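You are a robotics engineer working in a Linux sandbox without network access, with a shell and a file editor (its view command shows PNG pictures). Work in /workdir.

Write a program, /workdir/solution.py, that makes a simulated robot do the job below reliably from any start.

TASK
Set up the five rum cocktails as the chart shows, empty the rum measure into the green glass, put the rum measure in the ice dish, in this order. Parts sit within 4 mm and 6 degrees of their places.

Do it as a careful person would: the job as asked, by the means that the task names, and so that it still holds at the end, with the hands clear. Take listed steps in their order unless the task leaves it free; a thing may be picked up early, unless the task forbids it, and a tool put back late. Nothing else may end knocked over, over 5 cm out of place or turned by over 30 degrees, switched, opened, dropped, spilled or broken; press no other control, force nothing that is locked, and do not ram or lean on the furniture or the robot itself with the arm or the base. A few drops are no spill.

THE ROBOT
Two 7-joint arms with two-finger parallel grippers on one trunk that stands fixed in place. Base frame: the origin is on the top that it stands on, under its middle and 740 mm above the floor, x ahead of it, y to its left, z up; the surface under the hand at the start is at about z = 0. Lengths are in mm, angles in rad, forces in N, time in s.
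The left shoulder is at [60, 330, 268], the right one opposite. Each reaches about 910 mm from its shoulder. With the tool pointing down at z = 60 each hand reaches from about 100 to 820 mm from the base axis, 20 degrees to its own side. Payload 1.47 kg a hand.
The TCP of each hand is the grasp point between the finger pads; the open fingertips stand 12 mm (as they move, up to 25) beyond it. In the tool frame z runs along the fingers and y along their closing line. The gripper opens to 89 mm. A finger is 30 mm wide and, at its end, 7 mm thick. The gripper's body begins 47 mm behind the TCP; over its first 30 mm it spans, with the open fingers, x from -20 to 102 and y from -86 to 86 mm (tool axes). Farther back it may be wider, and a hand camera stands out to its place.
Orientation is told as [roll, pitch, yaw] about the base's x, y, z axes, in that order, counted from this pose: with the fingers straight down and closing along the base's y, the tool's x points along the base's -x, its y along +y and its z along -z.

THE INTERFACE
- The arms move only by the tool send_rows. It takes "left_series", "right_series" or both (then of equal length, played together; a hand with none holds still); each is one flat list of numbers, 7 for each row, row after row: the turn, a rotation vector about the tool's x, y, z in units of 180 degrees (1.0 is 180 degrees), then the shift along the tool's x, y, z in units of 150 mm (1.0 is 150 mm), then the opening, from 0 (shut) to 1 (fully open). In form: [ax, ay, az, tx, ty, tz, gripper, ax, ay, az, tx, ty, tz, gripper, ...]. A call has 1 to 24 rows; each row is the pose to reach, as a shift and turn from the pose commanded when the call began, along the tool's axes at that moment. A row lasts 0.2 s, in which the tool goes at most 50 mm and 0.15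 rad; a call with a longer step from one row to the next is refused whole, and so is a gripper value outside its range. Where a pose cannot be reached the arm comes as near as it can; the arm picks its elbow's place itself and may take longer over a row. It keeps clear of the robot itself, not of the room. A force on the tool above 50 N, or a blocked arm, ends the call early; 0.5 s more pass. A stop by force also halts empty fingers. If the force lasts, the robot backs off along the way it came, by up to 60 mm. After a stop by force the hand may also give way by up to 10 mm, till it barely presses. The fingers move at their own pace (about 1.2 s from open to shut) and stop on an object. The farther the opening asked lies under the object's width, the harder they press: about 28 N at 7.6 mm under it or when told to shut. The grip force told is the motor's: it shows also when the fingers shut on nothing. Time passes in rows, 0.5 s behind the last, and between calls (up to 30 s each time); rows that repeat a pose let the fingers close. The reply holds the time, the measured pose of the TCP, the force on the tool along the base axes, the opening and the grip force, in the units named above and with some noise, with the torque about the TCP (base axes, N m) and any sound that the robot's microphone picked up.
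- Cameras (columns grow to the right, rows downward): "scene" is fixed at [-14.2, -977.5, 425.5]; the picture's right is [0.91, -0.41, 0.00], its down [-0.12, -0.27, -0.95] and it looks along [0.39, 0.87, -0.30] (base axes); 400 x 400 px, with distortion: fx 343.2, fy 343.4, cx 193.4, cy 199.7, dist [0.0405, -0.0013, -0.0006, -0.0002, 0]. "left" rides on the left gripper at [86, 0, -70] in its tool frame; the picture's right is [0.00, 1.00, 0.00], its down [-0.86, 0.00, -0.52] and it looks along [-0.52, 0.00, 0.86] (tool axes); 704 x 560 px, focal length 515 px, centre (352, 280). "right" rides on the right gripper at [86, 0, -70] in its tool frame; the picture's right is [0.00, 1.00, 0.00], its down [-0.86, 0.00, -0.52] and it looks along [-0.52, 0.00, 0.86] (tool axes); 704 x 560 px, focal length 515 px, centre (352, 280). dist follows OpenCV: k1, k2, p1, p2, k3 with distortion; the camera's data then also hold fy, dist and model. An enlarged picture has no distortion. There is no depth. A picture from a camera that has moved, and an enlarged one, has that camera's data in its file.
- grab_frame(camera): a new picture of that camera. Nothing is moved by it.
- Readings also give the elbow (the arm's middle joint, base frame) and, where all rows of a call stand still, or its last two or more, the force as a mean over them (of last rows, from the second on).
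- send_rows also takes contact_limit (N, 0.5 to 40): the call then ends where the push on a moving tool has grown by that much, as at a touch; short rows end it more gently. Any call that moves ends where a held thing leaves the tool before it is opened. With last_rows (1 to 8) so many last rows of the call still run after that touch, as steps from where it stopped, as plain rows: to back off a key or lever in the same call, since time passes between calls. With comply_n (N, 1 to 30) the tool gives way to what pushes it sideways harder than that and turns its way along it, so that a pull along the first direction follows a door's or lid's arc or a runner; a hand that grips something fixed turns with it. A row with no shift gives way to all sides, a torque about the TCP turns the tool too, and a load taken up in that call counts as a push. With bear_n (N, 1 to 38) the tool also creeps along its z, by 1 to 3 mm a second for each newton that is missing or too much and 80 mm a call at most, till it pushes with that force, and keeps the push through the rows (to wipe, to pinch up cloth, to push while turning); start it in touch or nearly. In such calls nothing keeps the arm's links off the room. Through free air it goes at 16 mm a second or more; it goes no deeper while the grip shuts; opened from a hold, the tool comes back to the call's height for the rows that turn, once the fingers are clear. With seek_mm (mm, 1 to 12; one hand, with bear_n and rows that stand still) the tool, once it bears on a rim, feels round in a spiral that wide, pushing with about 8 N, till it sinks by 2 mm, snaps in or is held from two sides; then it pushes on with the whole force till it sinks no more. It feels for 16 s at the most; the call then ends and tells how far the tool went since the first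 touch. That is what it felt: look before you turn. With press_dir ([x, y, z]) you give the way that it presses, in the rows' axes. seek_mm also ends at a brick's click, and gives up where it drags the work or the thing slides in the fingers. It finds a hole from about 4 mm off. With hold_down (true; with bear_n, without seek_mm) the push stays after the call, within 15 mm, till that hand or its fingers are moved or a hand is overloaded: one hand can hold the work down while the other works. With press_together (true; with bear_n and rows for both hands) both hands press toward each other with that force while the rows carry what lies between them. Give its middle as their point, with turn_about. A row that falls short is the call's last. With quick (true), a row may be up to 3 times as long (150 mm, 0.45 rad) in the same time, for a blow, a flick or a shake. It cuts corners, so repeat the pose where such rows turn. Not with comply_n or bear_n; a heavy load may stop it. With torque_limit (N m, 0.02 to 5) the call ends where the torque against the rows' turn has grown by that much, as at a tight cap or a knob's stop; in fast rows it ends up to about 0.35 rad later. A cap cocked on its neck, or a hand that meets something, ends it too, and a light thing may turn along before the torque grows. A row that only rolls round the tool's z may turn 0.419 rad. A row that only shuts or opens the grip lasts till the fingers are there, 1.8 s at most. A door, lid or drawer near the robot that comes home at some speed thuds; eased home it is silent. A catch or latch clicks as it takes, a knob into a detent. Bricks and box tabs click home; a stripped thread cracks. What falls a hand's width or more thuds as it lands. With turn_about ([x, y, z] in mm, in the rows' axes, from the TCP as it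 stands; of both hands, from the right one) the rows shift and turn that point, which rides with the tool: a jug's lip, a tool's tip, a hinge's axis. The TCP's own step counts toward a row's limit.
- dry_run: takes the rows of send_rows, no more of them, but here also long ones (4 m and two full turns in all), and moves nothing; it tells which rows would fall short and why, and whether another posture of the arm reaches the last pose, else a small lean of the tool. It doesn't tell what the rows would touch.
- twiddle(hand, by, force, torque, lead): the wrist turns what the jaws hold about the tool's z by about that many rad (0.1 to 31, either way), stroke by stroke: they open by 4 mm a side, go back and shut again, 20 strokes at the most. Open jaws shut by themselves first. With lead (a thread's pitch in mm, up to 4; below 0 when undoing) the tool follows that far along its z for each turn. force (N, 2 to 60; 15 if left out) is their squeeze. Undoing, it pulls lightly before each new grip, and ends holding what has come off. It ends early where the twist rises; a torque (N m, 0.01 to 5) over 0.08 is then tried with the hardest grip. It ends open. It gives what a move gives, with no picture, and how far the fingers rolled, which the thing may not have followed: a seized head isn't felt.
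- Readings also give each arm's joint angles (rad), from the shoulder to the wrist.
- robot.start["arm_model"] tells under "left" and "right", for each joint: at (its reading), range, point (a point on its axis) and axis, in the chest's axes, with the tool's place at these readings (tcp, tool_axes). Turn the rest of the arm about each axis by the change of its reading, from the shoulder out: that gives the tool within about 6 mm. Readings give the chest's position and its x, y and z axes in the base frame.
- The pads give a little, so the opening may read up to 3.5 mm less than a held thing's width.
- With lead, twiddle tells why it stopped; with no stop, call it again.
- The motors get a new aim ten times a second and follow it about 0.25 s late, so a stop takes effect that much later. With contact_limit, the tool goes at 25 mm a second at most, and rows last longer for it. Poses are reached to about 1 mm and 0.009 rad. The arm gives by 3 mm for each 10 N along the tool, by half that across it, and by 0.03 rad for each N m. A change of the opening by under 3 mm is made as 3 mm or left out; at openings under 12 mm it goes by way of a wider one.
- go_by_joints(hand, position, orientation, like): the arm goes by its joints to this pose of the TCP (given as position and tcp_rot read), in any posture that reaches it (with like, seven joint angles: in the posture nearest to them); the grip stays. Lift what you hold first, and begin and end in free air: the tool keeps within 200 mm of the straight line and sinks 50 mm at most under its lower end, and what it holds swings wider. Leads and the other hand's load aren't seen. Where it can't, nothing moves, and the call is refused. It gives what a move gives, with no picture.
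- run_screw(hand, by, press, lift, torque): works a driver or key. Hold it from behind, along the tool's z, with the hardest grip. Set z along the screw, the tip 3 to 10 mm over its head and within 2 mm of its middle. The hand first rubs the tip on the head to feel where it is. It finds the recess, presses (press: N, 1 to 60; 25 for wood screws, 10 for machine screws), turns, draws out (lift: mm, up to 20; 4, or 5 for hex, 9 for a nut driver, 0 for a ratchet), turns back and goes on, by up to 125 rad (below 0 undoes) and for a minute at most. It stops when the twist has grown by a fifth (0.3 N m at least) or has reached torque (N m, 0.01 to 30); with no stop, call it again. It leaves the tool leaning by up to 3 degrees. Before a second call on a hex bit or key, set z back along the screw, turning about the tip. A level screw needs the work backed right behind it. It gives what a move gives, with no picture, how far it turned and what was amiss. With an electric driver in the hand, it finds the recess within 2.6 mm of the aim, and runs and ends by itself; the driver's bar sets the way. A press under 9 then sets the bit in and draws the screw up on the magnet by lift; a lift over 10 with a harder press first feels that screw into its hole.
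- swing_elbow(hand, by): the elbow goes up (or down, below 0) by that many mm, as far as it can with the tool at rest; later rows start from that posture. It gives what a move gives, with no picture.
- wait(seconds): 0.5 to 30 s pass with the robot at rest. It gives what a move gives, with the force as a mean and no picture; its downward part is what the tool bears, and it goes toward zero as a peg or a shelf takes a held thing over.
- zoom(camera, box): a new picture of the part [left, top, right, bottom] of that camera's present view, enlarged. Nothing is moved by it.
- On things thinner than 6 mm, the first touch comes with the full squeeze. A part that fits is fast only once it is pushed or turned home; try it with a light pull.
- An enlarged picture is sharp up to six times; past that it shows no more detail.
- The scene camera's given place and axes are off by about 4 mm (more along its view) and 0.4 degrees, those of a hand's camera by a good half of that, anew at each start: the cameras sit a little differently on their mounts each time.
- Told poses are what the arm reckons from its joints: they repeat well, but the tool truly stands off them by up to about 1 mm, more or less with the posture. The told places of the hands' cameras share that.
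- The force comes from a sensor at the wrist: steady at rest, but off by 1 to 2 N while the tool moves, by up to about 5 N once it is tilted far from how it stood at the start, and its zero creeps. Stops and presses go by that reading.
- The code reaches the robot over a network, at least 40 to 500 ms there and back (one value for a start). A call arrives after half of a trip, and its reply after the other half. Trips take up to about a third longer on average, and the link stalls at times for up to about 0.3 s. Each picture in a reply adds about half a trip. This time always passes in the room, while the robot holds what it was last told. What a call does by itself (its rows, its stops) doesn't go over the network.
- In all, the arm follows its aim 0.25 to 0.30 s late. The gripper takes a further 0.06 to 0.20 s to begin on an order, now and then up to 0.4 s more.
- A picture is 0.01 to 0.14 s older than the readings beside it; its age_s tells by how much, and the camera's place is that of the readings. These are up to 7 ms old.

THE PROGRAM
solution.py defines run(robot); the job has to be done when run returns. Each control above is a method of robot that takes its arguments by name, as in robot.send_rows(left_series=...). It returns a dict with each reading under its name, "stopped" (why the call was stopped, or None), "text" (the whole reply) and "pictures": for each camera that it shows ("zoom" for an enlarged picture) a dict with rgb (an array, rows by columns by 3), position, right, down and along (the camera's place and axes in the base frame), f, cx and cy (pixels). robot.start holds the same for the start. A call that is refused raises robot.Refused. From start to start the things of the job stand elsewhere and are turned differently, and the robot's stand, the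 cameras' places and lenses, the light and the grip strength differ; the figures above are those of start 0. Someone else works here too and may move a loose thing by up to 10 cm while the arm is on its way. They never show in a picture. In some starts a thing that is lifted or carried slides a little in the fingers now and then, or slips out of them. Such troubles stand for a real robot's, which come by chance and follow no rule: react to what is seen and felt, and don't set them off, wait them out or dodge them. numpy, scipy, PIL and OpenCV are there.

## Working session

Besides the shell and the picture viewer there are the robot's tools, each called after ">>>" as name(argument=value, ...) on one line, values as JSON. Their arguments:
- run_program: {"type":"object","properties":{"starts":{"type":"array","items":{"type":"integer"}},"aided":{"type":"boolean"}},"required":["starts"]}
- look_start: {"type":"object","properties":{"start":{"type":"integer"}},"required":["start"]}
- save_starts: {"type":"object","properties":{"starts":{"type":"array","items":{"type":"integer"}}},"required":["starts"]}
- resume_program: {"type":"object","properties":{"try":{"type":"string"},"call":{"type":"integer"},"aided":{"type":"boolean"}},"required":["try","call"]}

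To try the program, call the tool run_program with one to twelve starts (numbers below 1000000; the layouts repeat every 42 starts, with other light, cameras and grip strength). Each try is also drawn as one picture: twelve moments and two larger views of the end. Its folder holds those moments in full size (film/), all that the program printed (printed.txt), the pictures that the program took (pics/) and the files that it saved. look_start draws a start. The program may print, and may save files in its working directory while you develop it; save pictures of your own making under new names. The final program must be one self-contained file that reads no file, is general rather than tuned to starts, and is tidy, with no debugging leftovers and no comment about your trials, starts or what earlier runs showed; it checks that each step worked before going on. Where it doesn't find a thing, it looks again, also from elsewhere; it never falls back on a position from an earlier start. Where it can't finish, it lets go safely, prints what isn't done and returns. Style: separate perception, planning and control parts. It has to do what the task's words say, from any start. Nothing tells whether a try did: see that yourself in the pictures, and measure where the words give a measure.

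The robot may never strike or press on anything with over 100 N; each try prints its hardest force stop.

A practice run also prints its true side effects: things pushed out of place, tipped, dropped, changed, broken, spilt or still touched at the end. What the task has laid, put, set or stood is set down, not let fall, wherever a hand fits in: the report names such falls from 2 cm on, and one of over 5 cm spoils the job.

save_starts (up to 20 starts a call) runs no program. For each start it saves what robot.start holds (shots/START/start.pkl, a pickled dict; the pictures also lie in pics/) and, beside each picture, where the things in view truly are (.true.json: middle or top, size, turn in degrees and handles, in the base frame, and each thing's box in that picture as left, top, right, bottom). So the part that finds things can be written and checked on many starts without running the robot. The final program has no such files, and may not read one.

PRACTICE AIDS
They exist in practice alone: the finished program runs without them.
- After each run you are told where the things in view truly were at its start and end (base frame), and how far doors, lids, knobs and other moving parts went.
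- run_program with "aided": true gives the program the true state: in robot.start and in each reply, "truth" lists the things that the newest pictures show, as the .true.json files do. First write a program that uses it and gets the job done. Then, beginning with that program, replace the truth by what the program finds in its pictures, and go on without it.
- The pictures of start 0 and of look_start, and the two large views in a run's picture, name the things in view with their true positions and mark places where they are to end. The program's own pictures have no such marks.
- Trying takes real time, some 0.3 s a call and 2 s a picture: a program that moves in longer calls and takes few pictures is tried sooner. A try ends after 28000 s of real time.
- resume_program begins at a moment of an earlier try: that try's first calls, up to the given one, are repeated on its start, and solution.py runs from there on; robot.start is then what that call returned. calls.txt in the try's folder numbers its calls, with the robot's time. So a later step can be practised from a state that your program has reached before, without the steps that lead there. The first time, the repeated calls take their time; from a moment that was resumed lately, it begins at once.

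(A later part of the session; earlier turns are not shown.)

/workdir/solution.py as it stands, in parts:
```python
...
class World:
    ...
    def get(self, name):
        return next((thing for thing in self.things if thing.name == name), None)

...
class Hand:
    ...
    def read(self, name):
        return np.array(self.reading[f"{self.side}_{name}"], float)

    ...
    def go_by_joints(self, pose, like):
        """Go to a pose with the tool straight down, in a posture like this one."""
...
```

>>> run_program(starts=[440,441,442,443,444,445,446,447,448,449])

```text
start 440: the program ran to its end; ended at 729 s after 481 calls; force stops 0; side effects: none; picture: runs/079_start440/film.png
truly, at the start (base frame, mm): tasting board middle [273.0, -101.0, 11.0], turned -101.0 degrees; green glass middle [476.0, -210.0, 41.0], turned -52.0 degrees; ice block middle [215.0, 429.0, 20.0], turned -131.0 degrees; lime wheel middle [447.0, -406.0, 27.0], turned -90.0 degrees; blue glass middle [472.0, 137.0, 41.0], turned 74.0 degrees; ice block middle [184.0, 378.0, 20.0], turned -124.0 degrees; lime wheel middle [379.0, -406.0, 27.0], turned -90.0 degrees; orange glass middle [456.0, -80.0, 41.0], turned 105.0 degrees; ice block middle [266.0, 397.0, 20.0], turned -117.0 degrees; orange wheel middle [515.0, -407.0, 33.0], turned -90.0 degrees; yellow glass middle [471.0, -308.0, 41.0], turned -52.0 degrees; pineapple wedge middle [413.0, -406.0, 27.0], turned -90.0 degrees; red glass middle [472.0, 17.0, 41.0], turned 57.0 degrees; lemon wheel middle [481.0, -406.0, 30.0], turned -90.0 degrees; rum measure middle [202.0, 236.0, 28.0], turned 95.0 degrees; dish top [225.0, 388.0, 4.0], turned -122.0 degrees
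truly, at the end (base frame, mm): tasting board middle [273.0, -101.0, 11.0], turned -101.0 degrees; green glass middle [321.0, 77.0, 54.0], turned -38.0 degrees; ice block middle [303.0, -13.0, 43.0], turned 104.0 degrees; lime wheel middle [330.0, 52.0, 92.0], turned 109.0 degrees; blue glass middle [303.0, -13.0, 54.0], turned 73.0 degrees; ice block middle [284.0, -104.0, 43.0], turned 130.0 degrees; lime wheel middle [312.0, -38.0, 92.0], turned 108.0 degrees; orange glass middle [284.0, -103.0, 54.0], turned 91.0 degrees; orange wheel middle [293.0, -129.0, 92.0], turned 108.0 degrees; yellow glass middle [267.0, -193.0, 54.0], turned -68.0 degrees; pineapple wedge middle [276.0, -219.0, 93.0], turned 108.0 degrees; red glass middle [249.0, -284.0, 54.0], turned 54.0 degrees; lemon wheel middle [257.0, -309.0, 92.0], turned -71.0 degrees; rum measure middle [225.0, 388.0, 32.0], turned 65.0 degrees; dish top [225.0, 388.0, 4.0], turned -122.0 degrees
All done.

start 441: the program ran to its end; ended at 802 s after 518 calls; force stops 0; side effects: none; picture: runs/079_start441/film.png
truly, at the start (base frame, mm): tasting board middle [220.0, 72.0, 11.0], turned -91.0 degrees; green glass middle [419.0, -49.0, 41.0], turned 148.0 degrees; ice block middle [163.0, 480.0, 20.0], turned -101.0 degrees; lime wheel middle [375.0, -284.0, 27.0], turned -78.0 degrees; blue glass middle [416.0, 295.0, 41.0], turned 135.0 degrees; ice block middle [161.0, 420.0, 20.0], turned -94.0 degrees; lime wheel middle [309.0, -299.0, 27.0], turned -78.0 degrees; orange glass middle [403.0, 47.0, 41.0], turned -15.0 degrees; ice block middle [223.0, 477.0, 20.0], turned -87.0 degrees; orange wheel middle [442.0, -270.0, 33.0], turned -78.0 degrees; yellow glass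 middle [332.0, -158.0, 41.0], turned -168.0 degrees; pineapple wedge middle [342.0, -292.0, 27.0], turned -78.0 degrees; red glass middle [394.0, 173.0, 41.0], turned -61.0 degrees; lemon wheel middle [408.0, -277.0, 30.0], turned -78.0 degrees; rum measure middle [441.0, 394.0, 28.0], turned 140.0 degrees; dish top [192.0, 449.0, 4.0], turned -92.0 degrees
truly, at the end (base frame, mm): tasting board middle [220.0, 72.0, 11.0], turned -91.0 degrees; orange wheel middle [245.0, 48.0, 92.0], turned 118.0 degrees; yellow glass middle [230.0, -20.0, 54.0], turned -138.0 degrees; pineapple wedge middle [243.0, -43.0, 93.0], turned 119.0 degrees; red glass middle [227.0, -113.0, 54.0], turned -75.0 degrees; lemon wheel middle [240.0, -136.0, 92.0], turned 119.0 degrees; rum measure middle [193.0, 448.0, 32.0], turned 143.0 degrees; dish top [192.0, 449.0, 4.0], turned -92.0 degrees; ice dish middle [192.0, 449.0, 7.0], turned -92.0 degrees
All done.

start 442: the program ran to its end; ended at 1005 s after 501 calls; force stops 0; side effects: none; picture: runs/079_start442/film.png
truly, at the start (base frame, mm): tasting board middle [272.0, 28.0, 11.0], turned -93.0 degrees; green glass middle [424.0, -236.0, 41.0], turned -91.0 degrees; ice block middle [225.0, 514.0, 20.0], turned 165.0 degrees; lime wheel middle [259.0, -278.0, 27.0], turned -87.0 degrees; blue glass middle [489.0, 341.0, 41.0], turned 74.0 degrees; ice block middle [165.0, 520.0, 20.0], turned 172.0 degrees; lime wheel middle [191.0, -281.0, 27.0], turned -87.0 degrees; orange glass middle [508.0, 14.0, 41.0], turned 3.0 degrees; ice block middle [219.0, 455.0, 20.0], turned 179.0 degrees; orange wheel middle [327.0, -274.0, 33.0], turned -87.0 degrees; yellow glass middle [452.0, -69.0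, 41.0], turned -92.0 degrees; pineapple wedge middle [225.0, -279.0, 27.0], turned -87.0 degrees; red glass middle [437.0, 106.0, 41.0], turned -49.0 degrees; lemon wheel middle [293.0, -276.0, 30.0], turned -87.0 degrees; rum measure middle [388.0, 465.0, 28.0], turned -101.0 degrees; dish top [192.0, 487.0, 4.0], turned 174.0 degrees
truly, at the end (base frame, mm): tasting board middle [272.0, 28.0, 11.0], turned -93.0 degrees; green glass middle [294.0, 211.0, 54.0], turned -46.0 degrees; red glass middle [274.0, -157.0, 54.0], turned 57.0 degrees; lemon wheel middle [287.0, -181.0, 92.0], turned -63.0 degrees; rum measure middle [194.0, 486.0, 32.0], turned -56.0 degrees; dish top [192.0, 487.0, 4.0], turned 174.0 degrees; ice dish middle [192.0, 487.0, 7.0], turned 174.0 degrees
All done.

start 443: the program ran to its end; ended at 819 s after 485 calls; force stops 0; side effects: none; picture: runs/079_start443/film.png
truly, at the start (base frame, mm): tasting board middle [290.0, -93.0, 11.0], turned -89.0 degrees; green glass middle [476.0, -160.0, 41.0], turned -175.0 degrees; ice block middle [368.0, 457.0, 20.0], turned -179.0 degrees; lime wheel middle [279.0, -465.0, 27.0], turned -103.0 degrees; blue glass middle [410.0, 116.0, 41.0], turned -72.0 degrees; ice block middle [309.0, 447.0, 20.0], turned -172.0 degrees; lime wheel middle [213.0, -450.0, 27.0], turned -103.0 degrees; orange glass middle [470.0, -73.0, 41.0], turned 51.0 degrees; ice block middle [379.0, 398.0, 20.0], turned -165.0 degrees; orange wheel middle [346.0, -481.0, 33.0], turned -103.0 degrees; yellow glass middle [430.0, -332.0, 41.0], turned 148.0 degrees; pineapple wedge middle [246.0, -457.0, 27.0], turned -103.0 degrees; red glass middle [432.0, 17.0, 41.0], turned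 88.0 degrees; lemon wheel middle [312.0, -473.0, 30.0], turned -103.0 degrees; rum measure middle [483.0, 261.0, 28.0], turned 74.0 degrees; dish top [344.0, 423.0, 4.0], turned -170.0 degrees
truly, at the end (base frame, mm): tasting board middle [290.0, -93.0, 11.0], turned -89.0 degrees; green glass middle [298.0, 92.0, 54.0], turned -162.0 degrees; ice block middle [300.0, -1.0, 43.0], turned 116.0 degrees; lime wheel middle [312.0, 69.0, 92.0], turned 121.0 degrees; blue glass middle [301.0, -1.0, 54.0], turned -101.0 degrees; lime wheel middle [314.0, -24.0, 92.0], turned 121.0 degrees; orange glass middle [302.0, -93.0, 54.0], turned 171.0 degrees; ice block middle [301.0, -92.0, 43.0], turned 140.0 degrees; orange wheel middle [315.0, -115.0, 92.0], turned 121.0 degrees; yellow glass middle [304.0, -185.0, 54.0], turned -137.0 degrees; pineapple wedge middle [318.0, -208.0, 93.0], turned -59.0 degrees; red glass middle [305.0, -276.0, 54.0], turned 58.0 degrees; lemon wheel middle [319.0, -299.0, 92.0], turned -59.0 degrees; rum measure middle [345.0, 422.0, 32.0], turned 179.0 degrees; dish top [344.0, 423.0, 4.0], turned -170.0 degrees; garnish rack middle [279.0, -465.0, 9.0], turned -103.0 degrees
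All done.

start 444: the program ran to its end; ended at 843 s after 518 calls; force stops 0; side effects: none; picture: runs/079_start444/film.png
truly, at the start (base frame, mm): tasting board middle [197.0, 17.0, 11.0], turned -87.0 degrees; green glass middle [451.0, -120.0, 41.0], turned 95.0 degrees; ice block middle [234.0, 362.0, 20.0], turned -34.0 degrees; lime wheel middle [295.0, -353.0, 27.0], turned -86.0 degrees; blue glass middle [446.0, 219.0, 41.0], turned -120.0 degrees; ice block middle [289.0, 337.0, 20.0], turned -27.0 degrees; lime wheel middle [227.0, -357.0, 27.0], turned -86.0 degrees; orange glass middle [419.0, -1.0, 41.0], turned -171.0 degrees; ice block middle [260.0, 417.0, 20.0], turned -20.0 degrees; orange wheel middle [363.0, -348.0, 33.0], turned -86.0 degrees; yellow glass middle [403.0, -226.0, 41.0], turned 84.0 degrees; pineapple wedge middle [261.0, -355.0, 27.0], turned -86.0 degrees; red glass middle [350.0, 97.0, 41.0], turned -79.0 degrees; lemon wheel middle [329.0, -350.0, 30.0], turned -86.0 degrees; rum measure middle [354.0, 245.0, 28.0], turned -9.0 degrees; dish top [274.0, 377.0, 4.0], turned -25.0 degrees
truly, at the end (base frame, mm): tasting board middle [197.0, 17.0, 11.0], turned -87.0 degrees; green glass middle [198.0, 202.0, 54.0], turned 8.0 degrees; ice block middle [210.0, 17.0, 43.0], turned -127.0 degrees; lime wheel middle [212.0, 178.0, 92.0], turned 124.0 degrees; blue glass middle [203.0, 109.0, 54.0], turned 136.0 degrees; lime wheel middle [218.0, 86.0, 92.0], turned -56.0 degrees; orange glass middle [210.0, 18.0, 54.0], turned -169.0 degrees; ice block middle [204.0, 108.0, 43.0], turned -61.0 degrees; orange wheel middle [224.0, -4.0, 92.0], turned 124.0 degrees; yellow glass middle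 [214.0, -75.0, 54.0], turned 69.0 degrees; pineapple wedge middle [229.0, -98.0, 93.0], turned -56.0 degrees; red glass middle [221.0, -166.0, 54.0], turned -109.0 degrees; lemon wheel middle [236.0, -188.0, 92.0], turned 124.0 degrees; rum measure middle [275.0, 377.0, 32.0], turned 6.0 degrees; dish top [274.0, 377.0, 4.0], turned -25.0 degrees
All done.

start 445: the program ran to its end; ended at 853 s after 499 calls; force stops 0; side effects: none; picture: runs/079_start445/film.png
truly, at the start (base frame, mm): tasting board middle [256.0, 25.0, 11.0], turned -94.0 degrees; green glass middle [449.0, -405.0, 41.0], turned -30.0 degrees; ice block middle [372.0, 475.0, 20.0], turned 176.0 degrees; lime wheel middle [288.0, -365.0, 27.0], turned -105.0 degrees; blue glass middle [428.0, 214.0, 41.0], turned 78.0 degrees; ice block middle [312.0, 470.0, 20.0], turned -177.0 degrees; lime wheel middle [223.0, -348.0, 27.0], turned -105.0 degrees; orange glass middle [448.0, -92.0, 41.0], turned -35.0 degrees; ice block middle [377.0, 415.0, 20.0], turned -170.0 degrees; orange wheel middle [354.0, -383.0, 33.0], turned -105.0 degrees; yellow glass middle [477.0, -207.0, 41.0], turned 148.0 degrees; pineapple wedge middle [255.0, -356.0, 27.0], turned -105.0 degrees; red glass middle [424.0, 124.0, 41.0], turned 79.0 degrees; lemon wheel middle [321.0, -374.0, 30.0], turned -105.0 degrees; rum measure middle [454.0, 313.0, 28.0], turned -134.0 degrees; dish top [344.0, 443.0, 4.0], turned -175.0 degrees
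truly, at the end (base frame, mm): tasting board middle [256.0, 25.0, 11.0], turned -94.0 degrees; green glass middle [282.0, 207.0, 54.0], turned -150.0 degrees; lime wheel middle [293.0, 183.0, 92.0], turned 116.0 degrees; blue glass middle [275.0, 115.0, 54.0], turned 78.0 degrees; lime wheel middle [287.0, 90.0, 92.0], turned -64.0 degrees; orange glass middle [268.0, 23.0, 54.0], turned -140.0 degrees; orange wheel middle [280.0, -1.0, 92.0], turned -64.0 degrees; yellow glass middle [261.0, -69.0, 54.0], turned 43.0 degrees; pineapple wedge middle [273.0, -93.0, 93.0], turned 116.0 degrees; red glass middle [254.0, -161.0, 54.0], turned 65.0 degrees; lemon wheel middle [266.0, -185.0, 92.0], turned -64.0 degrees; rum measure middle [345.0, 443.0, 32.0], turned -74.0 degrees; dish top [344.0, 443.0, 4.0], turned -175.0 degrees
All done.

start 446: the program ran to its end; ended at 877 s after 483 calls; force stops 0; side effects: none; picture: runs/079_start446/film.png
truly, at the start (base frame, mm): tasting board middle [313.0, 122.0, 11.0], turned -90.0 degrees; green glass middle [437.0, 17.0, 41.0], turned -96.0 degrees; ice block middle [385.0, 613.0, 20.0], turned 141.0 degrees; lime wheel middle [364.0, -263.0, 27.0], turned -113.0 degrees; blue glass middle [466.0, 345.0, 41.0], turned 97.0 degrees; ice block middle [334.0, 644.0, 20.0], turned 148.0 degrees; lime wheel middle [302.0, -237.0, 27.0], turned -113.0 degrees; orange glass middle [472.0, 123.0, 41.0], turned -22.0 degrees; ice block middle [355.0, 561.0, 20.0], turned 155.0 degrees; orange wheel middle [427.0, -289.0, 33.0], turned -113.0 degrees; yellow glass middle [433.0, -91.0, 41.0], turned -121.0 degrees; pineapple wedge middle [333.0, -250.0, 27.0], turned -113.0 degrees; red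 glass middle [477.0, 232.0, 41.0], turned 67.0 degrees; lemon wheel middle [396.0, -276.0, 30.0], turned -113.0 degrees; rum measure middle [321.0, 439.0, 28.0], turned -150.0 degrees; dish top [344.0, 602.0, 4.0], turned 150.0 degrees
truly, at the end (base frame, mm): tasting board middle [313.0, 122.0, 11.0], turned -90.0 degrees; green glass middle [324.0, 305.0, 54.0], turned -66.0 degrees; blue glass middle [324.0, 214.0, 54.0], turned 22.0 degrees; lime wheel middle [337.0, 281.0, 92.0], turned -59.0 degrees; red glass middle [325.0, -62.0, 54.0], turned 172.0 degrees; lemon wheel middle [338.0, -85.0, 92.0], turned 121.0 degrees; rum measure middle [345.0, 601.0, 32.0], turned -121.0 degrees; dish top [344.0, 602.0, 4.0], turned 150.0 degrees; ice dish middle [344.0, 602.0, 7.0], turned 150.0 degrees
All done.

start 447: the program ran to its end; ended at 804 s after 524 calls; force stops 0; side effects: none; picture: runs/079_start447/film.png
truly, at the start (base frame, mm): tasting board middle [258.0, -209.0, 11.0], turned -93.0 degrees; green glass middle [388.0, -259.0, 41.0], turned 154.0 degrees; ice block middle [212.0, 152.0, 20.0], turned 87.0 degrees; lime wheel middle [380.0, -525.0, 27.0], turned -82.0 degrees; blue glass middle [412.0, 188.0, 41.0], turned 161.0 degrees; ice block middle [206.0, 212.0, 20.0], turned 94.0 degrees; lime wheel middle [313.0, -534.0, 27.0], turned -82.0 degrees; orange glass middle [529.0, -177.0, 41.0], turned 6.0 degrees; ice block middle [152.0, 146.0, 20.0], turned 101.0 degrees; orange wheel middle [448.0, -516.0, 33.0], turned -82.0 degrees; yellow glass middle [388.0, -407.0, 41.0], turned -119.0 degrees; pineapple wedge middle [347.0, -529.0, 27.0], turned -82.0 degrees; red glass middle [440.0, -133.0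, 41.0], turned 163.0 degrees; lemon wheel middle [414.0, -520.0, 30.0], turned -82.0 degrees; recipe chart middle [641.0, 112.0, 133.0], turned -92.0 degrees; garnish rack middle [380.0, -525.0, 9.0], turned -82.0 degrees
truly, at the end (base frame, mm): tasting board middle [258.0, -209.0, 11.0], turned -93.0 degrees; blue glass middle [275.0, -117.0, 54.0], turned 146.0 degrees; orange glass middle [270.0, -209.0, 54.0], turned -129.0 degrees; ice block middle [268.0, -209.0, 43.0], turned 137.0 degrees; orange wheel middle [283.0, -233.0, 92.0], turned -63.0 degrees; yellow glass middle [265.0, -301.0, 54.0], turned -45.0 degrees; pineapple wedge middle [278.0, -325.0, 93.0], turned -63.0 degrees; red glass middle [261.0, -393.0, 54.0], turned 130.0 degrees; lemon wheel middle [273.0, -417.0, 92.0], turned -63.0 degrees; rum measure middle [179.0, 179.0, 32.0], turned 94.0 degrees; garnish rack middle [380.0, -525.0, 9.0], turned -82.0 degrees
Trouble: the red glass is not where it was.
All done.

start 448: the program ran to its end; ended at 730 s after 473 calls; force stops 0; side effects: none; picture: runs/079_start448/film.png
truly, at the start (base frame, mm): tasting board middle [276.0, 8.0, 11.0], turned -88.0 degrees; green glass middle [436.0, -73.0, 41.0], turned -125.0 degrees; ice block middle [279.0, 363.0, 20.0], turned -25.0 degrees; lime wheel middle [256.0, -311.0, 27.0], turned -100.0 degrees; blue glass middle [500.0, 429.0, 41.0], turned 23.0 degrees; ice block middle [336.0, 346.0, 20.0], turned -18.0 degrees; lime wheel middle [190.0, -298.0, 27.0], turned -100.0 degrees; orange glass middle [437.0, 27.0, 41.0], turned -8.0 degrees; ice block middle [296.0, 420.0, 20.0], turned -11.0 degrees; orange wheel middle [323.0, -323.0, 33.0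], turned -100.0 degrees; yellow glass middle [416.0, -186.0, 41.0], turned -169.0 degrees; pineapple wedge middle [223.0, -305.0, 27.0], turned -100.0 degrees; red glass middle [421.0, 132.0, 41.0], turned -66.0 degrees; lemon wheel middle [290.0, -317.0, 30.0], turned -100.0 degrees; rum measure middle [419.0, 260.0, 28.0], turned -91.0 degrees; dish top [316.0, 383.0, 4.0], turned -16.0 degrees
truly, at the end (base frame, mm): tasting board middle [276.0, 8.0, 11.0], turned -88.0 degrees; green glass middle [282.0, 194.0, 54.0], turned -111.0 degrees; lime wheel middle [297.0, 171.0, 92.0], turned -58.0 degrees; blue glass middle [284.0, 100.0, 54.0], turned 173.0 degrees; lime wheel middle [299.0, 78.0, 92.0], turned -58.0 degrees; orange glass middle [288.0, 7.0, 54.0], turned 97.0 degrees; orange wheel middle [302.0, -14.0, 92.0], turned -58.0 degrees; yellow glass middle [291.0, -84.0, 54.0], turned -169.0 degrees; pineapple wedge middle [305.0, -107.0, 93.0], turned -58.0 degrees; red glass middle [294.0, -175.0, 54.0], turned -81.0 degrees; lemon wheel middle [308.0, -198.0, 92.0], turned -58.0 degrees; rum measure middle [317.0, 384.0, 32.0], turned -60.0 degrees; dish top [316.0, 383.0, 4.0], turned -16.0 degrees
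All done.

start 449: the program ran to its end; ended at 698 s after 443 calls; force stops 0; side effects: none; picture: runs/079_start449/film.png
truly, at the start (base frame, mm): tasting board middle [325.0, 235.0, 11.0], turned -86.0 degrees; ice block middle [371.0, 613.0, 20.0], turned -179.0 degrees; lime wheel middle [348.0, -68.0, 27.0], turned -87.0 degrees; blue glass middle [456.0, 409.0, 41.0], turned 84.0 degrees; ice block middle [312.0, 603.0, 20.0], turned -172.0 degrees; lime wheel middle [280.0, -72.0, 27.0], turned -87.0 degrees; orange glass middle [479.0, 221.0, 41.0], turned 24.0 degrees; ice block middle [381.0, 554.0, 20.0], turned -165.0 degrees; orange wheel middle [416.0, -65.0, 33.0], turned -87.0 degrees; yellow glass middle [184.0, 30.0, 41.0], turned -114.0 degrees; pineapple wedge middle [314.0, -70.0, 27.0], turned -87.0 degrees; red glass middle [484.0, 322.0, 41.0], turned 162.0 degrees; lemon wheel middle [382.0, -67.0, 30.0], turned -87.0 degrees; rum measure middle [129.0, 579.0, 28.0], turned -148.0 degrees; dish top [347.0, 579.0, 4.0], turned -170.0 degrees; recipe chart middle [644.0, 467.0, 133.0], turned -90.0 degrees
truly, at the end (base frame, mm): tasting board middle [325.0, 235.0, 11.0], turned -86.0 degrees; green glass middle [324.0, 419.0, 54.0], turned -60.0 degrees; blue glass middle [331.0, 328.0, 54.0], turned -96.0 degrees; orange glass middle [337.0, 236.0, 54.0], turned 174.0 degrees; orange wheel middle [352.0, 213.0, 92.0], turned -56.0 degrees; yellow glass middle [343.0, 144.0, 54.0], turned -70.0 degrees; rum measure middle [347.0, 577.0, 32.0], turned -176.0 degrees; dish top [347.0, 579.0, 4.0], turned -170.0 degrees; ice dish middle [347.0, 579.0, 7.0], turned -170.0 degrees
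All done.
```

```bash
cd /workdir && ls runs/079_start442 runs/079_start442/film; ls runs/079_start442/pics | tail -12; python3 -c "
from PIL import Image; print(Image.open('runs/079_start442/film.png').size)"; cat /tmp/m.py
```

```text
runs/079_start442:
calls.txt
film
film.png
pics
printed.txt
solution.py

runs/079_start442/film:
00_0s.png
01_39s.png
02_90s.png
03_119s.png
04_168s.png
05_240s.png
06_338s.png
07_475s.png
08_653s.png
09_765s.png
10_897s.png
11_1005s.png
535_left.json
535_left.png
536_left.json
536_left.png
538_left.json
538_left.png
539_left.json
539_left.png
547_left.json
547_left.png
551_left.json
551_left.png
(1280, 1000)
import cv2,numpy as np,glob,sys
run,k,cols=sys.argv[1],float(sys.argv[2]),int(sys.argv[3])
fs=[glob.glob(f'/workdir/runs/{run}/pics/{int(n):03d}_*.png')[0] for n in sys.argv[4:]]
ims=[cv2.putText(cv2.imread(f),f.split('/')[-1][:-4],(10,30),0,1,(255,0,0),2) for f in fs]
ims+=[ims[0]*0]*(-len(ims)%cols)
cv2.imwrite('/tmp/o.png',cv2.resize(np.vstack([np.hstack(ims[i:i+cols]) for i in range(0,len(ims),cols)]),None,fx=k,fy=k,interpolation=cv2.INTER_AREA))
```

View /workdir/runs/079_start442/film.png

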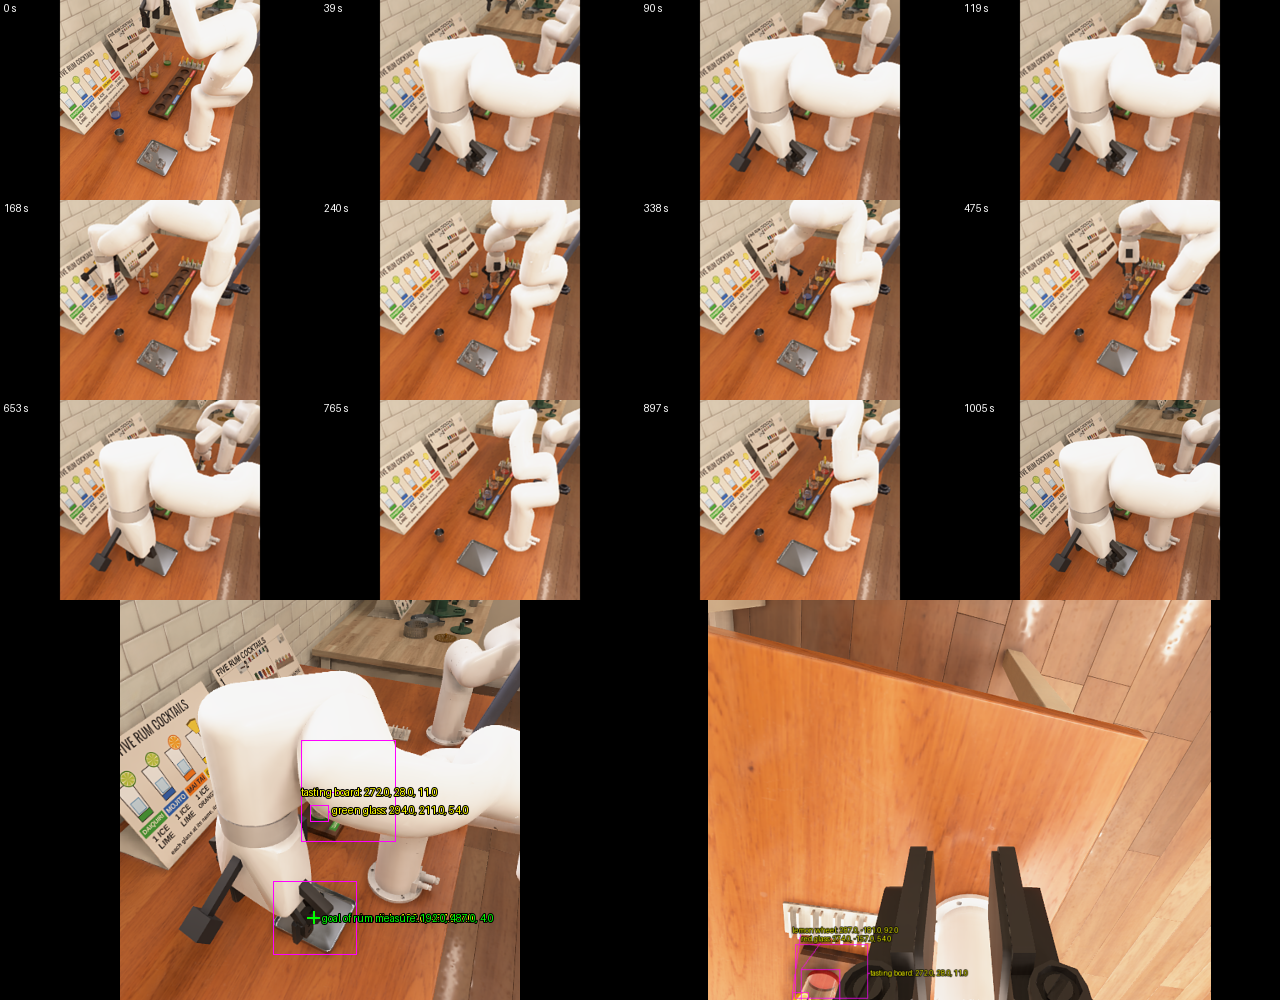

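```bash
cd /workdir && cat > tools/endcheck.py <<'E'
import numpy as np
w=lambda a,p:(a+p/2)%p-p/2
def run(robot):
    T={}
    def take(cam):
        t=robot.grab_frame(camera=cam)['truth'];t=t['things'] if isinstance(t,dict) else t
        for x in t:
            if 'centre' in x: T[x['name'],tuple(np.round(np.array(x['centre'])/3))if x['name'] in('ice block','lime wheel') else 0]=x
    take('scene')
    for hand,s in(('right',-1),('left',1)):
        for y in(450,300,150,0,-130):
            try: robot.go_by_joints(hand=hand,position=[330.,float(s*y),400.],orientation=[0.,0.,-s*1.57])
            except robot.Refused: continue
            take(hand)
        if hand=='right':
            try: robot.go_by_joints(hand=hand,position=[250.,-600.,400.],orientation=[0.,0.,1.57])
            except robot.Refused: pass
    b=T['tasting board',0];a=np.radians(b['yaw']);u=np.array([np.cos(a),np.sin(a)]);v=np.array([-u[1],u[0]]);o=[]
    for k,(c,fr,iy) in enumerate((('green','lime',0),('blue','lime',25),('orange','orange',50),('yellow','pineapple',None),('red','lemon',None))):
        g=T.get((c+' glass',0))
        if not g: o.append(c+' UNSEEN');continue
        well=np.array(b['centre'][:2])+92*(k-2)*u+12*v;s=f"{c} {np.hypot(*(g['centre'][:2]-well)):.1f}mm z{g['centre'][2]:.0f}"
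        for (n,_),x in T.items():
            e=np.array(x['centre'][:2])-well
            if np.hypot(*e)<40 and x is not g and x is not b:
                if n=='ice block': s+=f" ice {np.hypot(*e):.1f}mm {w(x['yaw']-b['yaw']-iy,90):.0f}° z{x['centre'][2]:.0f} t{x['tilt']}"
                else: s+=f" {n.split()[0]} {np.hypot(*(e-27.5*(np.cos(np.pi/6)*u+.5*v))):.1f}mm {w(x['yaw']-b['yaw']-30,180):.0f}° z{x['centre'][2]:.0f} t{x['tilt']}"
        o.append(s)
    m,d=T.get(('rum measure',0)),T.get(('ice dish',0))
    if m and d: o.append(f"measure {np.hypot(*(np.array(m['centre'])-d['centre'])[:2]):.1f}mm z{m['centre'][2]:.0f}")
    print('\n'.join(o))
E
cp tools/endcheck.py solution.py; for r in runs/079_*; do echo $r $(tail -1 $r/calls.txt); done
```

```text
runs/079_start440 481 729.2 s go_by_joints
runs/079_start441 518 801.8 s go_by_joints
runs/079_start442 501 1004.5 s go_by_joints
runs/079_start443 485 819.2 s go_by_joints
runs/079_start444 518 843.3 s go_by_joints
runs/079_start445 499 852.6 s go_by_joints
runs/079_start446 483 876.8 s go_by_joints
runs/079_start447 524 804.3 s go_by_joints
runs/079_start448 473 730.1 s go_by_joints
runs/079_start449 443 698.0 s go_by_joints
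```

>>> resume_program(try="079_start442", call=501, aided=true)

```text
start 442: the program ran to its end; ended at 1037 s after 22 calls; force stops 0; side effects: none; picture: runs/080_start442/film.png
truly, at the start (base frame, mm): tasting board middle [272.0, 28.0, 11.0], turned -93.0 degrees; green glass middle [424.0, -236.0, 41.0], turned -91.0 degrees; ice block middle [225.0, 514.0, 20.0], turned 165.0 degrees; lime wheel middle [259.0, -278.0, 27.0], turned -87.0 degrees; blue glass middle [489.0, 341.0, 41.0], turned 74.0 degrees; ice block middle [165.0, 520.0, 20.0], turned 172.0 degrees; lime wheel middle [191.0, -281.0, 27.0], turned -87.0 degrees; orange glass middle [508.0, 14.0, 41.0], turned 3.0 degrees; ice block middle [219.0, 455.0, 20.0], turned 179.0 degrees; orange wheel middle [327.0, -274.0, 33.0], turned -87.0 degrees; yellow glass middle [452.0, -69.0, 41.0], turned -92.0 degrees; pineapple wedge middle [225.0, -279.0, 27.0], turned -87.0 degrees; red glass middle [437.0, 106.0, 41.0], turned -49.0 degrees; lemon wheel middle [293.0, -276.0, 30.0], turned -87.0 degrees; rum measure middle [388.0, 465.0, 28.0], turned -101.0 degrees; dish top [192.0, 487.0, 4.0], turned 174.0 degrees
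truly, at the end (base frame, mm): tasting board middle [272.0, 28.0, 11.0], turned -93.0 degrees; green glass middle [294.0, 211.0, 54.0], turned -46.0 degrees; lime wheel middle [306.0, 186.0, 92.0], turned -63.0 degrees; blue glass middle [290.0, 118.0, 54.0], turned -18.0 degrees; lime wheel middle [301.0, 94.0, 92.0], turned -63.0 degrees; orange glass middle [285.0, 26.0, 54.0], turned 126.0 degrees; orange wheel middle [297.0, 2.0, 92.0], turned -63.0 degrees; yellow glass middle [279.0, -65.0, 54.0], turned 27.0 degrees; pineapple wedge middle [291.0, -90.0, 93.0], turned -63.0 degrees; red glass middle [274.0, -157.0, 54.0], turned 57.0 degrees; lemon wheel middle [287.0, -181.0, 92.0], turned -63.0 degrees; rum measure middle [194.0, 486.0, 32.0], turned -56.0 degrees; dish top [192.0, 487.0, 4.0], turned 174.0 degrees; garnish rack middle [259.0, -278.0, 9.0], turned -87.0 degrees
green 0.4mm z54 lime 0.6mm 0° z92 t2
blue 1.7mm z54 lime 0.8mm 0° z92 t2 ice 1.3mm 0° z43 t0
orange 1.7mm z54 orange 1.0mm 0° z92 t2 ice 0.4mm -1° z43 t0
yellow 0.5mm z54 pineapple 1.2mm 0° z93 t2
red 0.7mm z54 lemon 0.2mm 0° z92 t2
measure 2.2mm z32
```

```bash
cd /workdir && python3 - <<'E'
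s=open('tools/endcheck.py').read()
s=s.replace("""    b=T['tasting board',0];a=""","""    g=T.get(('green glass',0))
    for h in(-1.57,1.57,0.,3.14) if g else():
        try: robot.go_by_joints(hand='left',position=[float(g['centre'][0]+37*np.cos(h)),float(g['centre'][1]+37*np.sin(h)),270.],orientation=[0.,.544,h])
        except robot.Refused: continue
        take('left');break
    b=T['tasting board',0];a=""").replace("print('\\n'.join(o))","print(' | '.join(o))")
open('tools/endcheck.py','w').write(s)
E
cp tools/endcheck.py solution.py
```

```text
(no output)
```

>>> resume_program(try="079_start442", call=501, aided=true)

```text
start 442: the program ran to its end; ended at 1040 s after 24 calls; force stops 0; side effects: none; picture: runs/081_start442/film.png
truly, at the start (base frame, mm): tasting board middle [272.0, 28.0, 11.0], turned -93.0 degrees; green glass middle [424.0, -236.0, 41.0], turned -91.0 degrees; ice block middle [225.0, 514.0, 20.0], turned 165.0 degrees; lime wheel middle [259.0, -278.0, 27.0], turned -87.0 degrees; blue glass middle [489.0, 341.0, 41.0], turned 74.0 degrees; ice block middle [165.0, 520.0, 20.0], turned 172.0 degrees; lime wheel middle [191.0, -281.0, 27.0], turned -87.0 degrees; orange glass middle [508.0, 14.0, 41.0], turned 3.0 degrees; ice block middle [219.0, 455.0, 20.0], turned 179.0 degrees; orange wheel middle [327.0, -274.0, 33.0], turned -87.0 degrees; yellow glass middle [452.0, -69.0, 41.0], turned -92.0 degrees; pineapple wedge middle [225.0, -279.0, 27.0], turned -87.0 degrees; red glass middle [437.0, 106.0, 41.0], turned -49.0 degrees; lemon wheel middle [293.0, -276.0, 30.0], turned -87.0 degrees; rum measure middle [388.0, 465.0, 28.0], turned -101.0 degrees; dish top [192.0, 487.0, 4.0],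 turned 174.0 degrees
truly, at the end (base frame, mm): tasting board middle [272.0, 28.0, 11.0], turned -93.0 degrees; green glass middle [294.0, 211.0, 54.0], turned -46.0 degrees; lime wheel middle [306.0, 186.0, 92.0], turned -63.0 degrees; blue glass middle [290.0, 118.0, 54.0], turned -18.0 degrees; ice block middle [289.0, 118.0, 43.0], turned 22.0 degrees; lime wheel middle [301.0, 94.0, 92.0], turned -63.0 degrees; orange glass middle [285.0, 26.0, 54.0], turned 126.0 degrees; orange wheel middle [297.0, 2.0, 92.0], turned -63.0 degrees; yellow glass middle [279.0, -65.0, 54.0], turned 27.0 degrees; pineapple wedge middle [291.0, -90.0, 93.0], turned -63.0 degrees; red glass middle [274.0, -157.0, 54.0], turned 57.0 degrees; lemon wheel middle [287.0, -181.0, 92.0], turned -63.0 degrees; rum measure middle [194.0, 486.0, 32.0], turned -56.0 degrees; dish top [192.0, 487.0, 4.0], turned 174.0 degrees; recipe chart middle [651.0, 295.0, 133.0], turned -91.0 degrees; ice dish middle [192.0, 487.0, 7.0], turned 174.0 degrees
green 0.4mm z54 lime 0.6mm 0° z92 t2 | blue 1.7mm z54 lime 0.8mm 0° z92 t2 ice 1.3mm 0° z43 t0 | orange 1.7mm z54 orange 1.0mm 0° z92 t2 ice 0.4mm -1° z43 t0 | yellow 0.5mm z54 pineapple 1.2mm 0° z93 t2 | red 0.7mm z54 lemon 0.2mm 0° z92 t2 | measure 2.2mm z32
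```

>>> resume_program(try="079_start441", call=518, aided=true)

```text
start 441: the program ran to its end; ended at 824 s after 24 calls; force stops 0; side effects: none; picture: runs/082_start441/film.png
truly, at the start (base frame, mm): tasting board middle [220.0, 72.0, 11.0], turned -91.0 degrees; green glass middle [419.0, -49.0, 41.0], turned 148.0 degrees; ice block middle [163.0, 480.0, 20.0], turned -101.0 degrees; lime wheel middle [375.0, -284.0, 27.0], turned -78.0 degrees; blue glass middle [416.0, 295.0, 41.0], turned 135.0 degrees; ice block middle [161.0, 420.0, 20.0], turned -94.0 degrees; lime wheel middle [309.0, -299.0, 27.0], turned -78.0 degrees; orange glass middle [403.0, 47.0, 41.0], turned -15.0 degrees; ice block middle [223.0, 477.0, 20.0], turned -87.0 degrees; orange wheel middle [442.0, -270.0, 33.0], turned -78.0 degrees; yellow glass middle [332.0, -158.0, 41.0], turned -168.0 degrees; pineapple wedge middle [342.0, -292.0, 27.0], turned -78.0 degrees; red glass middle [394.0, 173.0, 41.0], turned -61.0 degrees; lemon wheel middle [408.0, -277.0, 30.0], turned -78.0 degrees; rum measure middle [441.0, 394.0, 28.0], turned 140.0 degrees; dish top [192.0, 449.0, 4.0], turned -92.0 degrees
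truly, at the end (base frame, mm): tasting board middle [220.0, 72.0, 11.0], turned -91.0 degrees; green glass middle [235.0, 255.0, 54.0], turned -152.0 degrees; ice block middle [235.0, 161.0, 43.0], turned 114.0 degrees; lime wheel middle [248.0, 231.0, 92.0], turned 119.0 degrees; blue glass middle [234.0, 163.0, 54.0], turned -94.0 degrees; lime wheel middle [247.0, 139.0, 92.0], turned -61.0 degrees; orange glass middle [232.0, 71.0, 54.0], turned 3.0 degrees; orange wheel middle [245.0, 48.0, 92.0], turned 118.0 degrees; yellow glass middle [230.0, -20.0, 54.0], turned -138.0 degrees; pineapple wedge middle [243.0, -43.0, 93.0], turned 119.0 degrees; red glass middle [227.0, -113.0, 54.0], turned -75.0 degrees; lemon wheel middle [240.0, -136.0, 92.0], turned 119.0 degrees; rum measure middle [193.0, 448.0, 32.0], turned 143.0 degrees; dish top [192.0, 449.0, 4.0], turned -92.0 degrees; ice dish middle [192.0, 449.0, 7.0], turned -92.0 degrees; recipe chart middle [600.0, 290.0, 133.0], turned -90.0 degrees
green 0.8mm z54 lime 0.9mm 0° z92 t2 | blue 0.9mm z54 lime 0.7mm 0° z92 t2 ice 3.1mm 0° z43 t0 | orange 0.8mm z54 orange 0.4mm -1° z92 t2 ice 1.3mm 1° z43 t0 | yellow 0.4mm z54 pineapple 1.4mm 0° z93 t2 | red 2.0mm z54 lemon 2.1mm 0° z92 t2 | measure 1.4mm z32
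```

>>> resume_program(try="079_start446", call=483, aided=true)

```text
start 446: the program ran to its end; ended at 910 s after 24 calls; force stops 0; side effects: none; picture: runs/083_start446/film.png
truly, at the start (base frame, mm): tasting board middle [313.0, 122.0, 11.0], turned -90.0 degrees; green glass middle [437.0, 17.0, 41.0], turned -96.0 degrees; ice block middle [385.0, 613.0, 20.0], turned 141.0 degrees; lime wheel middle [364.0, -263.0, 27.0], turned -113.0 degrees; blue glass middle [466.0, 345.0, 41.0], turned 97.0 degrees; ice block middle [334.0, 644.0, 20.0], turned 148.0 degrees; lime wheel middle [302.0, -237.0, 27.0], turned -113.0 degrees; orange glass middle [472.0, 123.0, 41.0], turned -22.0 degrees; ice block middle [355.0, 561.0, 20.0], turned 155.0 degrees; orange wheel middle [427.0, -289.0, 33.0], turned -113.0 degrees; yellow glass middle [433.0, -91.0, 41.0], turned -121.0 degrees; pineapple wedge middle [333.0, -250.0, 27.0], turned -113.0 degrees; red glass middle [477.0, 232.0, 41.0], turned 67.0 degrees; lemon wheel middle [396.0, -276.0, 30.0], turned -113.0 degrees; rum measure middle [321.0, 439.0, 28.0], turned -150.0 degrees; dish top [344.0, 602.0, 4.0], turned 150.0 degrees
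truly, at the end (base frame, mm): tasting board middle [313.0, 122.0, 11.0], turned -90.0 degrees; green glass middle [324.0, 305.0, 54.0], turned -66.0 degrees; lime wheel middle [338.0, 191.0, 92.0], turned -59.0 degrees; blue glass middle [324.0, 214.0, 54.0], turned 22.0 degrees; ice block middle [324.0, 214.0, 43.0], turned 26.0 degrees; lime wheel middle [337.0, 281.0, 92.0], turned -59.0 degrees; orange glass middle [324.0, 122.0, 54.0], turned -142.0 degrees; orange wheel middle [338.0, 100.0, 92.0], turned -59.0 degrees; yellow glass middle [326.0, 30.0, 54.0], turned -105.0 degrees; red glass middle [325.0, -62.0, 54.0], turned 172.0 degrees; rum measure middle [345.0, 601.0, 32.0], turned -121.0 degrees; dish top [344.0, 602.0, 4.0], turned 150.0 degrees; recipe chart middle [655.0, 367.0, 133.0], turned -87.0 degrees; ice dish middle [344.0, 602.0, 7.0], turned 150.0 degrees
green 1.4mm z54 lime 2.1mm 1° z92 t2 | blue 1.0mm z54 lime 1.1mm 1° z92 t2 ice 1.0mm 1° z43 t0 | orange 1.0mm z54 ice 0.0mm 1° z43 t0 orange 2.0mm 1° z92 t2 | yellow 1.0mm z54 pineapple 0.9mm 1° z93 t2 | red 0.0mm z54 lemon 1.1mm 1° z92 t2 | measure 1.4mm z32
```

>>> resume_program(try="079_start447", call=524, aided=true)

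```text
start 447: the program ran to its end; ended at 828 s after 24 calls; force stops 0; side effects: none; picture: runs/084_start447/film.png
truly, at the start (base frame, mm): tasting board middle [258.0, -209.0, 11.0], turned -93.0 degrees; green glass middle [388.0, -259.0, 41.0], turned 154.0 degrees; ice block middle [212.0, 152.0, 20.0], turned 87.0 degrees; lime wheel middle [380.0, -525.0, 27.0], turned -82.0 degrees; blue glass middle [412.0, 188.0, 41.0], turned 161.0 degrees; ice block middle [206.0, 212.0, 20.0], turned 94.0 degrees; lime wheel middle [313.0, -534.0, 27.0], turned -82.0 degrees; orange glass middle [529.0, -177.0, 41.0], turned 6.0 degrees; ice block middle [152.0, 146.0, 20.0], turned 101.0 degrees; orange wheel middle [448.0, -516.0, 33.0], turned -82.0 degrees; yellow glass middle [388.0, -407.0, 41.0], turned -119.0 degrees; pineapple wedge middle [347.0, -529.0, 27.0], turned -82.0 degrees; red glass middle [440.0, -133.0, 41.0], turned 163.0 degrees; lemon wheel middle [414.0, -520.0, 30.0], turned -82.0 degrees; recipe chart middle [641.0, 112.0, 133.0], turned -92.0 degrees; garnish rack middle [380.0, -525.0, 9.0], turned -82.0 degrees
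truly, at the end (base frame, mm): tasting board middle [258.0, -209.0, 11.0], turned -93.0 degrees; green glass middle [280.0, -26.0, 54.0], turned -161.0 degrees; ice block middle [276.0, -117.0, 43.0], turned 24.0 degrees; lime wheel middle [293.0, -50.0, 92.0], turned 117.0 degrees; blue glass middle [275.0, -117.0, 54.0], turned 146.0 degrees; lime wheel middle [288.0, -141.0, 92.0], turned 117.0 degrees; orange glass middle [270.0, -209.0, 54.0], turned -129.0 degrees; orange wheel middle [283.0, -233.0, 92.0], turned -63.0 degrees; yellow glass middle [265.0, -301.0, 54.0], turned -45.0 degrees; pineapple wedge middle [278.0, -325.0, 93.0], turned -63.0 degrees; red glass middle [261.0, -393.0, 54.0], turned 130.0 degrees; lemon wheel middle [273.0, -417.0, 92.0], turned -63.0 degrees; rum measure middle [179.0, 179.0, 32.0], turned 94.0 degrees; dish top [179.0, 179.0, 4.0], turned 96.0 degrees; ice dish middle [179.0, 179.0, 7.0], turned 96.0 degrees; garnish rack middle [380.0, -525.0, 9.0], turned -82.0 degrees
green 0.4mm z54 lime 1.0mm 0° z92 t2 | blue 0.8mm z54 lime 1.4mm 0° z92 t2 ice 1.4mm 2° z43 t0 | orange 0.6mm z54 orange 1.2mm 0° z92 t2 ice 2.1mm 0° z43 t0 | yellow 0.5mm z54 pineapple 1.1mm 0° z93 t2 | red 0.7mm z54 lemon 0.9mm 0° z92 t2 | measure 0.0mm z32
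```

>>> resume_program(try="079_start449", call=443, aided=true)

```text
start 449: the program ran to its end; ended at 723 s after 24 calls; force stops 0; side effects: none; picture: runs/085_start449/film.png
truly, at the start (base frame, mm): tasting board middle [325.0, 235.0, 11.0], turned -86.0 degrees; ice block middle [371.0, 613.0, 20.0], turned -179.0 degrees; lime wheel middle [348.0, -68.0, 27.0], turned -87.0 degrees; blue glass middle [456.0, 409.0, 41.0], turned 84.0 degrees; ice block middle [312.0, 603.0, 20.0], turned -172.0 degrees; lime wheel middle [280.0, -72.0, 27.0], turned -87.0 degrees; orange glass middle [479.0, 221.0, 41.0], turned 24.0 degrees; ice block middle [381.0, 554.0, 20.0], turned -165.0 degrees; orange wheel middle [416.0, -65.0, 33.0], turned -87.0 degrees; yellow glass middle [184.0, 30.0, 41.0], turned -114.0 degrees; pineapple wedge middle [314.0, -70.0, 27.0], turned -87.0 degrees; red glass middle [484.0, 322.0, 41.0], turned 162.0 degrees; lemon wheel middle [382.0, -67.0, 30.0], turned -87.0 degrees; rum measure middle [129.0, 579.0, 28.0], turned -148.0 degrees; dish top [347.0, 579.0, 4.0], turned -170.0 degrees; recipe chart middle [644.0, 467.0, 133.0], turned -90.0 degrees
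truly, at the end (base frame, mm): tasting board middle [325.0, 235.0, 11.0], turned -86.0 degrees; green glass middle [324.0, 419.0, 54.0], turned -60.0 degrees; lime wheel middle [339.0, 397.0, 92.0], turned -56.0 degrees; blue glass middle [331.0, 328.0, 54.0], turned -96.0 degrees; lime wheel middle [346.0, 306.0, 92.0], turned -56.0 degrees; orange glass middle [337.0, 236.0, 54.0], turned 174.0 degrees; ice block middle [331.0, 327.0, 43.0], turned -148.0 degrees; orange wheel middle [352.0, 213.0, 92.0], turned -56.0 degrees; yellow glass middle [343.0, 144.0, 54.0], turned -70.0 degrees; pineapple wedge middle [357.0, 122.0, 93.0], turned -56.0 degrees; red glass middle [349.0, 52.0, 54.0], turned -93.0 degrees; lemon wheel middle [363.0, 30.0, 92.0], turned -56.0 degrees; rum measure middle [347.0, 577.0, 32.0], turned -176.0 degrees; dish top [347.0, 579.0, 4.0], turned -170.0 degrees; ice dish middle [347.0, 579.0, 7.0], turned -170.0 degrees; recipe chart middle [644.0, 467.0, 133.0], turned -90.0 degrees
green 0.4mm z54 ice 0.6mm 0° z43 t0 lime 0.7mm 0° z92 t2 | blue 0.6mm z54 lime 1.2mm 0° z92 t2 ice 0.8mm 3° z43 t0 | orange 0.2mm z54 orange 0.4mm 0° z92 t2 ice 2.2mm 0° z43 t0 | yellow 0.4mm z54 pineapple 1.9mm 0° z93 t2 | red 0.9mm z54 lemon 2.2mm 0° z92 t2 | measure 2.0mm z32
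```

```bash
cd /workdir && cp final_v4.py solution.py && wc -l solution.py && grep -n -i -E "truth|#dev|open\(|pickle|imwrite|imread" solution.py | head; ls runs | tail -8; for r in runs/08[1-4]*; do echo $r; ls $r; ls $r/* | tail -12; done
```

```text
2223 solution.py
079_start448
079_start449
080_start442
081_start442
082_start441
083_start446
084_start447
085_start449
runs/081_start442
calls.txt
film
film.png
pics
printed.txt
solution.py
571_left.json
571_left.png
573_left.json
573_left.png
575_left.json
575_left.png
577_left.json
577_left.png
579_left.json
579_left.png
581_left.json
581_left.png
runs/082_start441
calls.txt
film
film.png
pics
printed.txt
solution.py
583_left.json
583_left.png
585_left.json
585_left.png
587_left.json
587_left.png
589_left.json
589_left.png
591_left.json
591_left.png
593_left.json
593_left.png
runs/083_start446
calls.txt
film
film.png
pics
printed.txt
solution.py
550_left.json
550_left.png
552_left.json
552_left.png
554_left.json
554_left.png
556_left.json
556_left.png
558_left.json
558_left.png
560_left.json
560_left.png
runs/084_start447
calls.txt
film
film.png
pics
printed.txt
solution.py
590_left.json
590_left.png
592_left.json
592_left.png
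594_left.json
594_left.png
596_left.json
596_left.png
598_left.json
598_left.png
600_left.json
600_left.png
```

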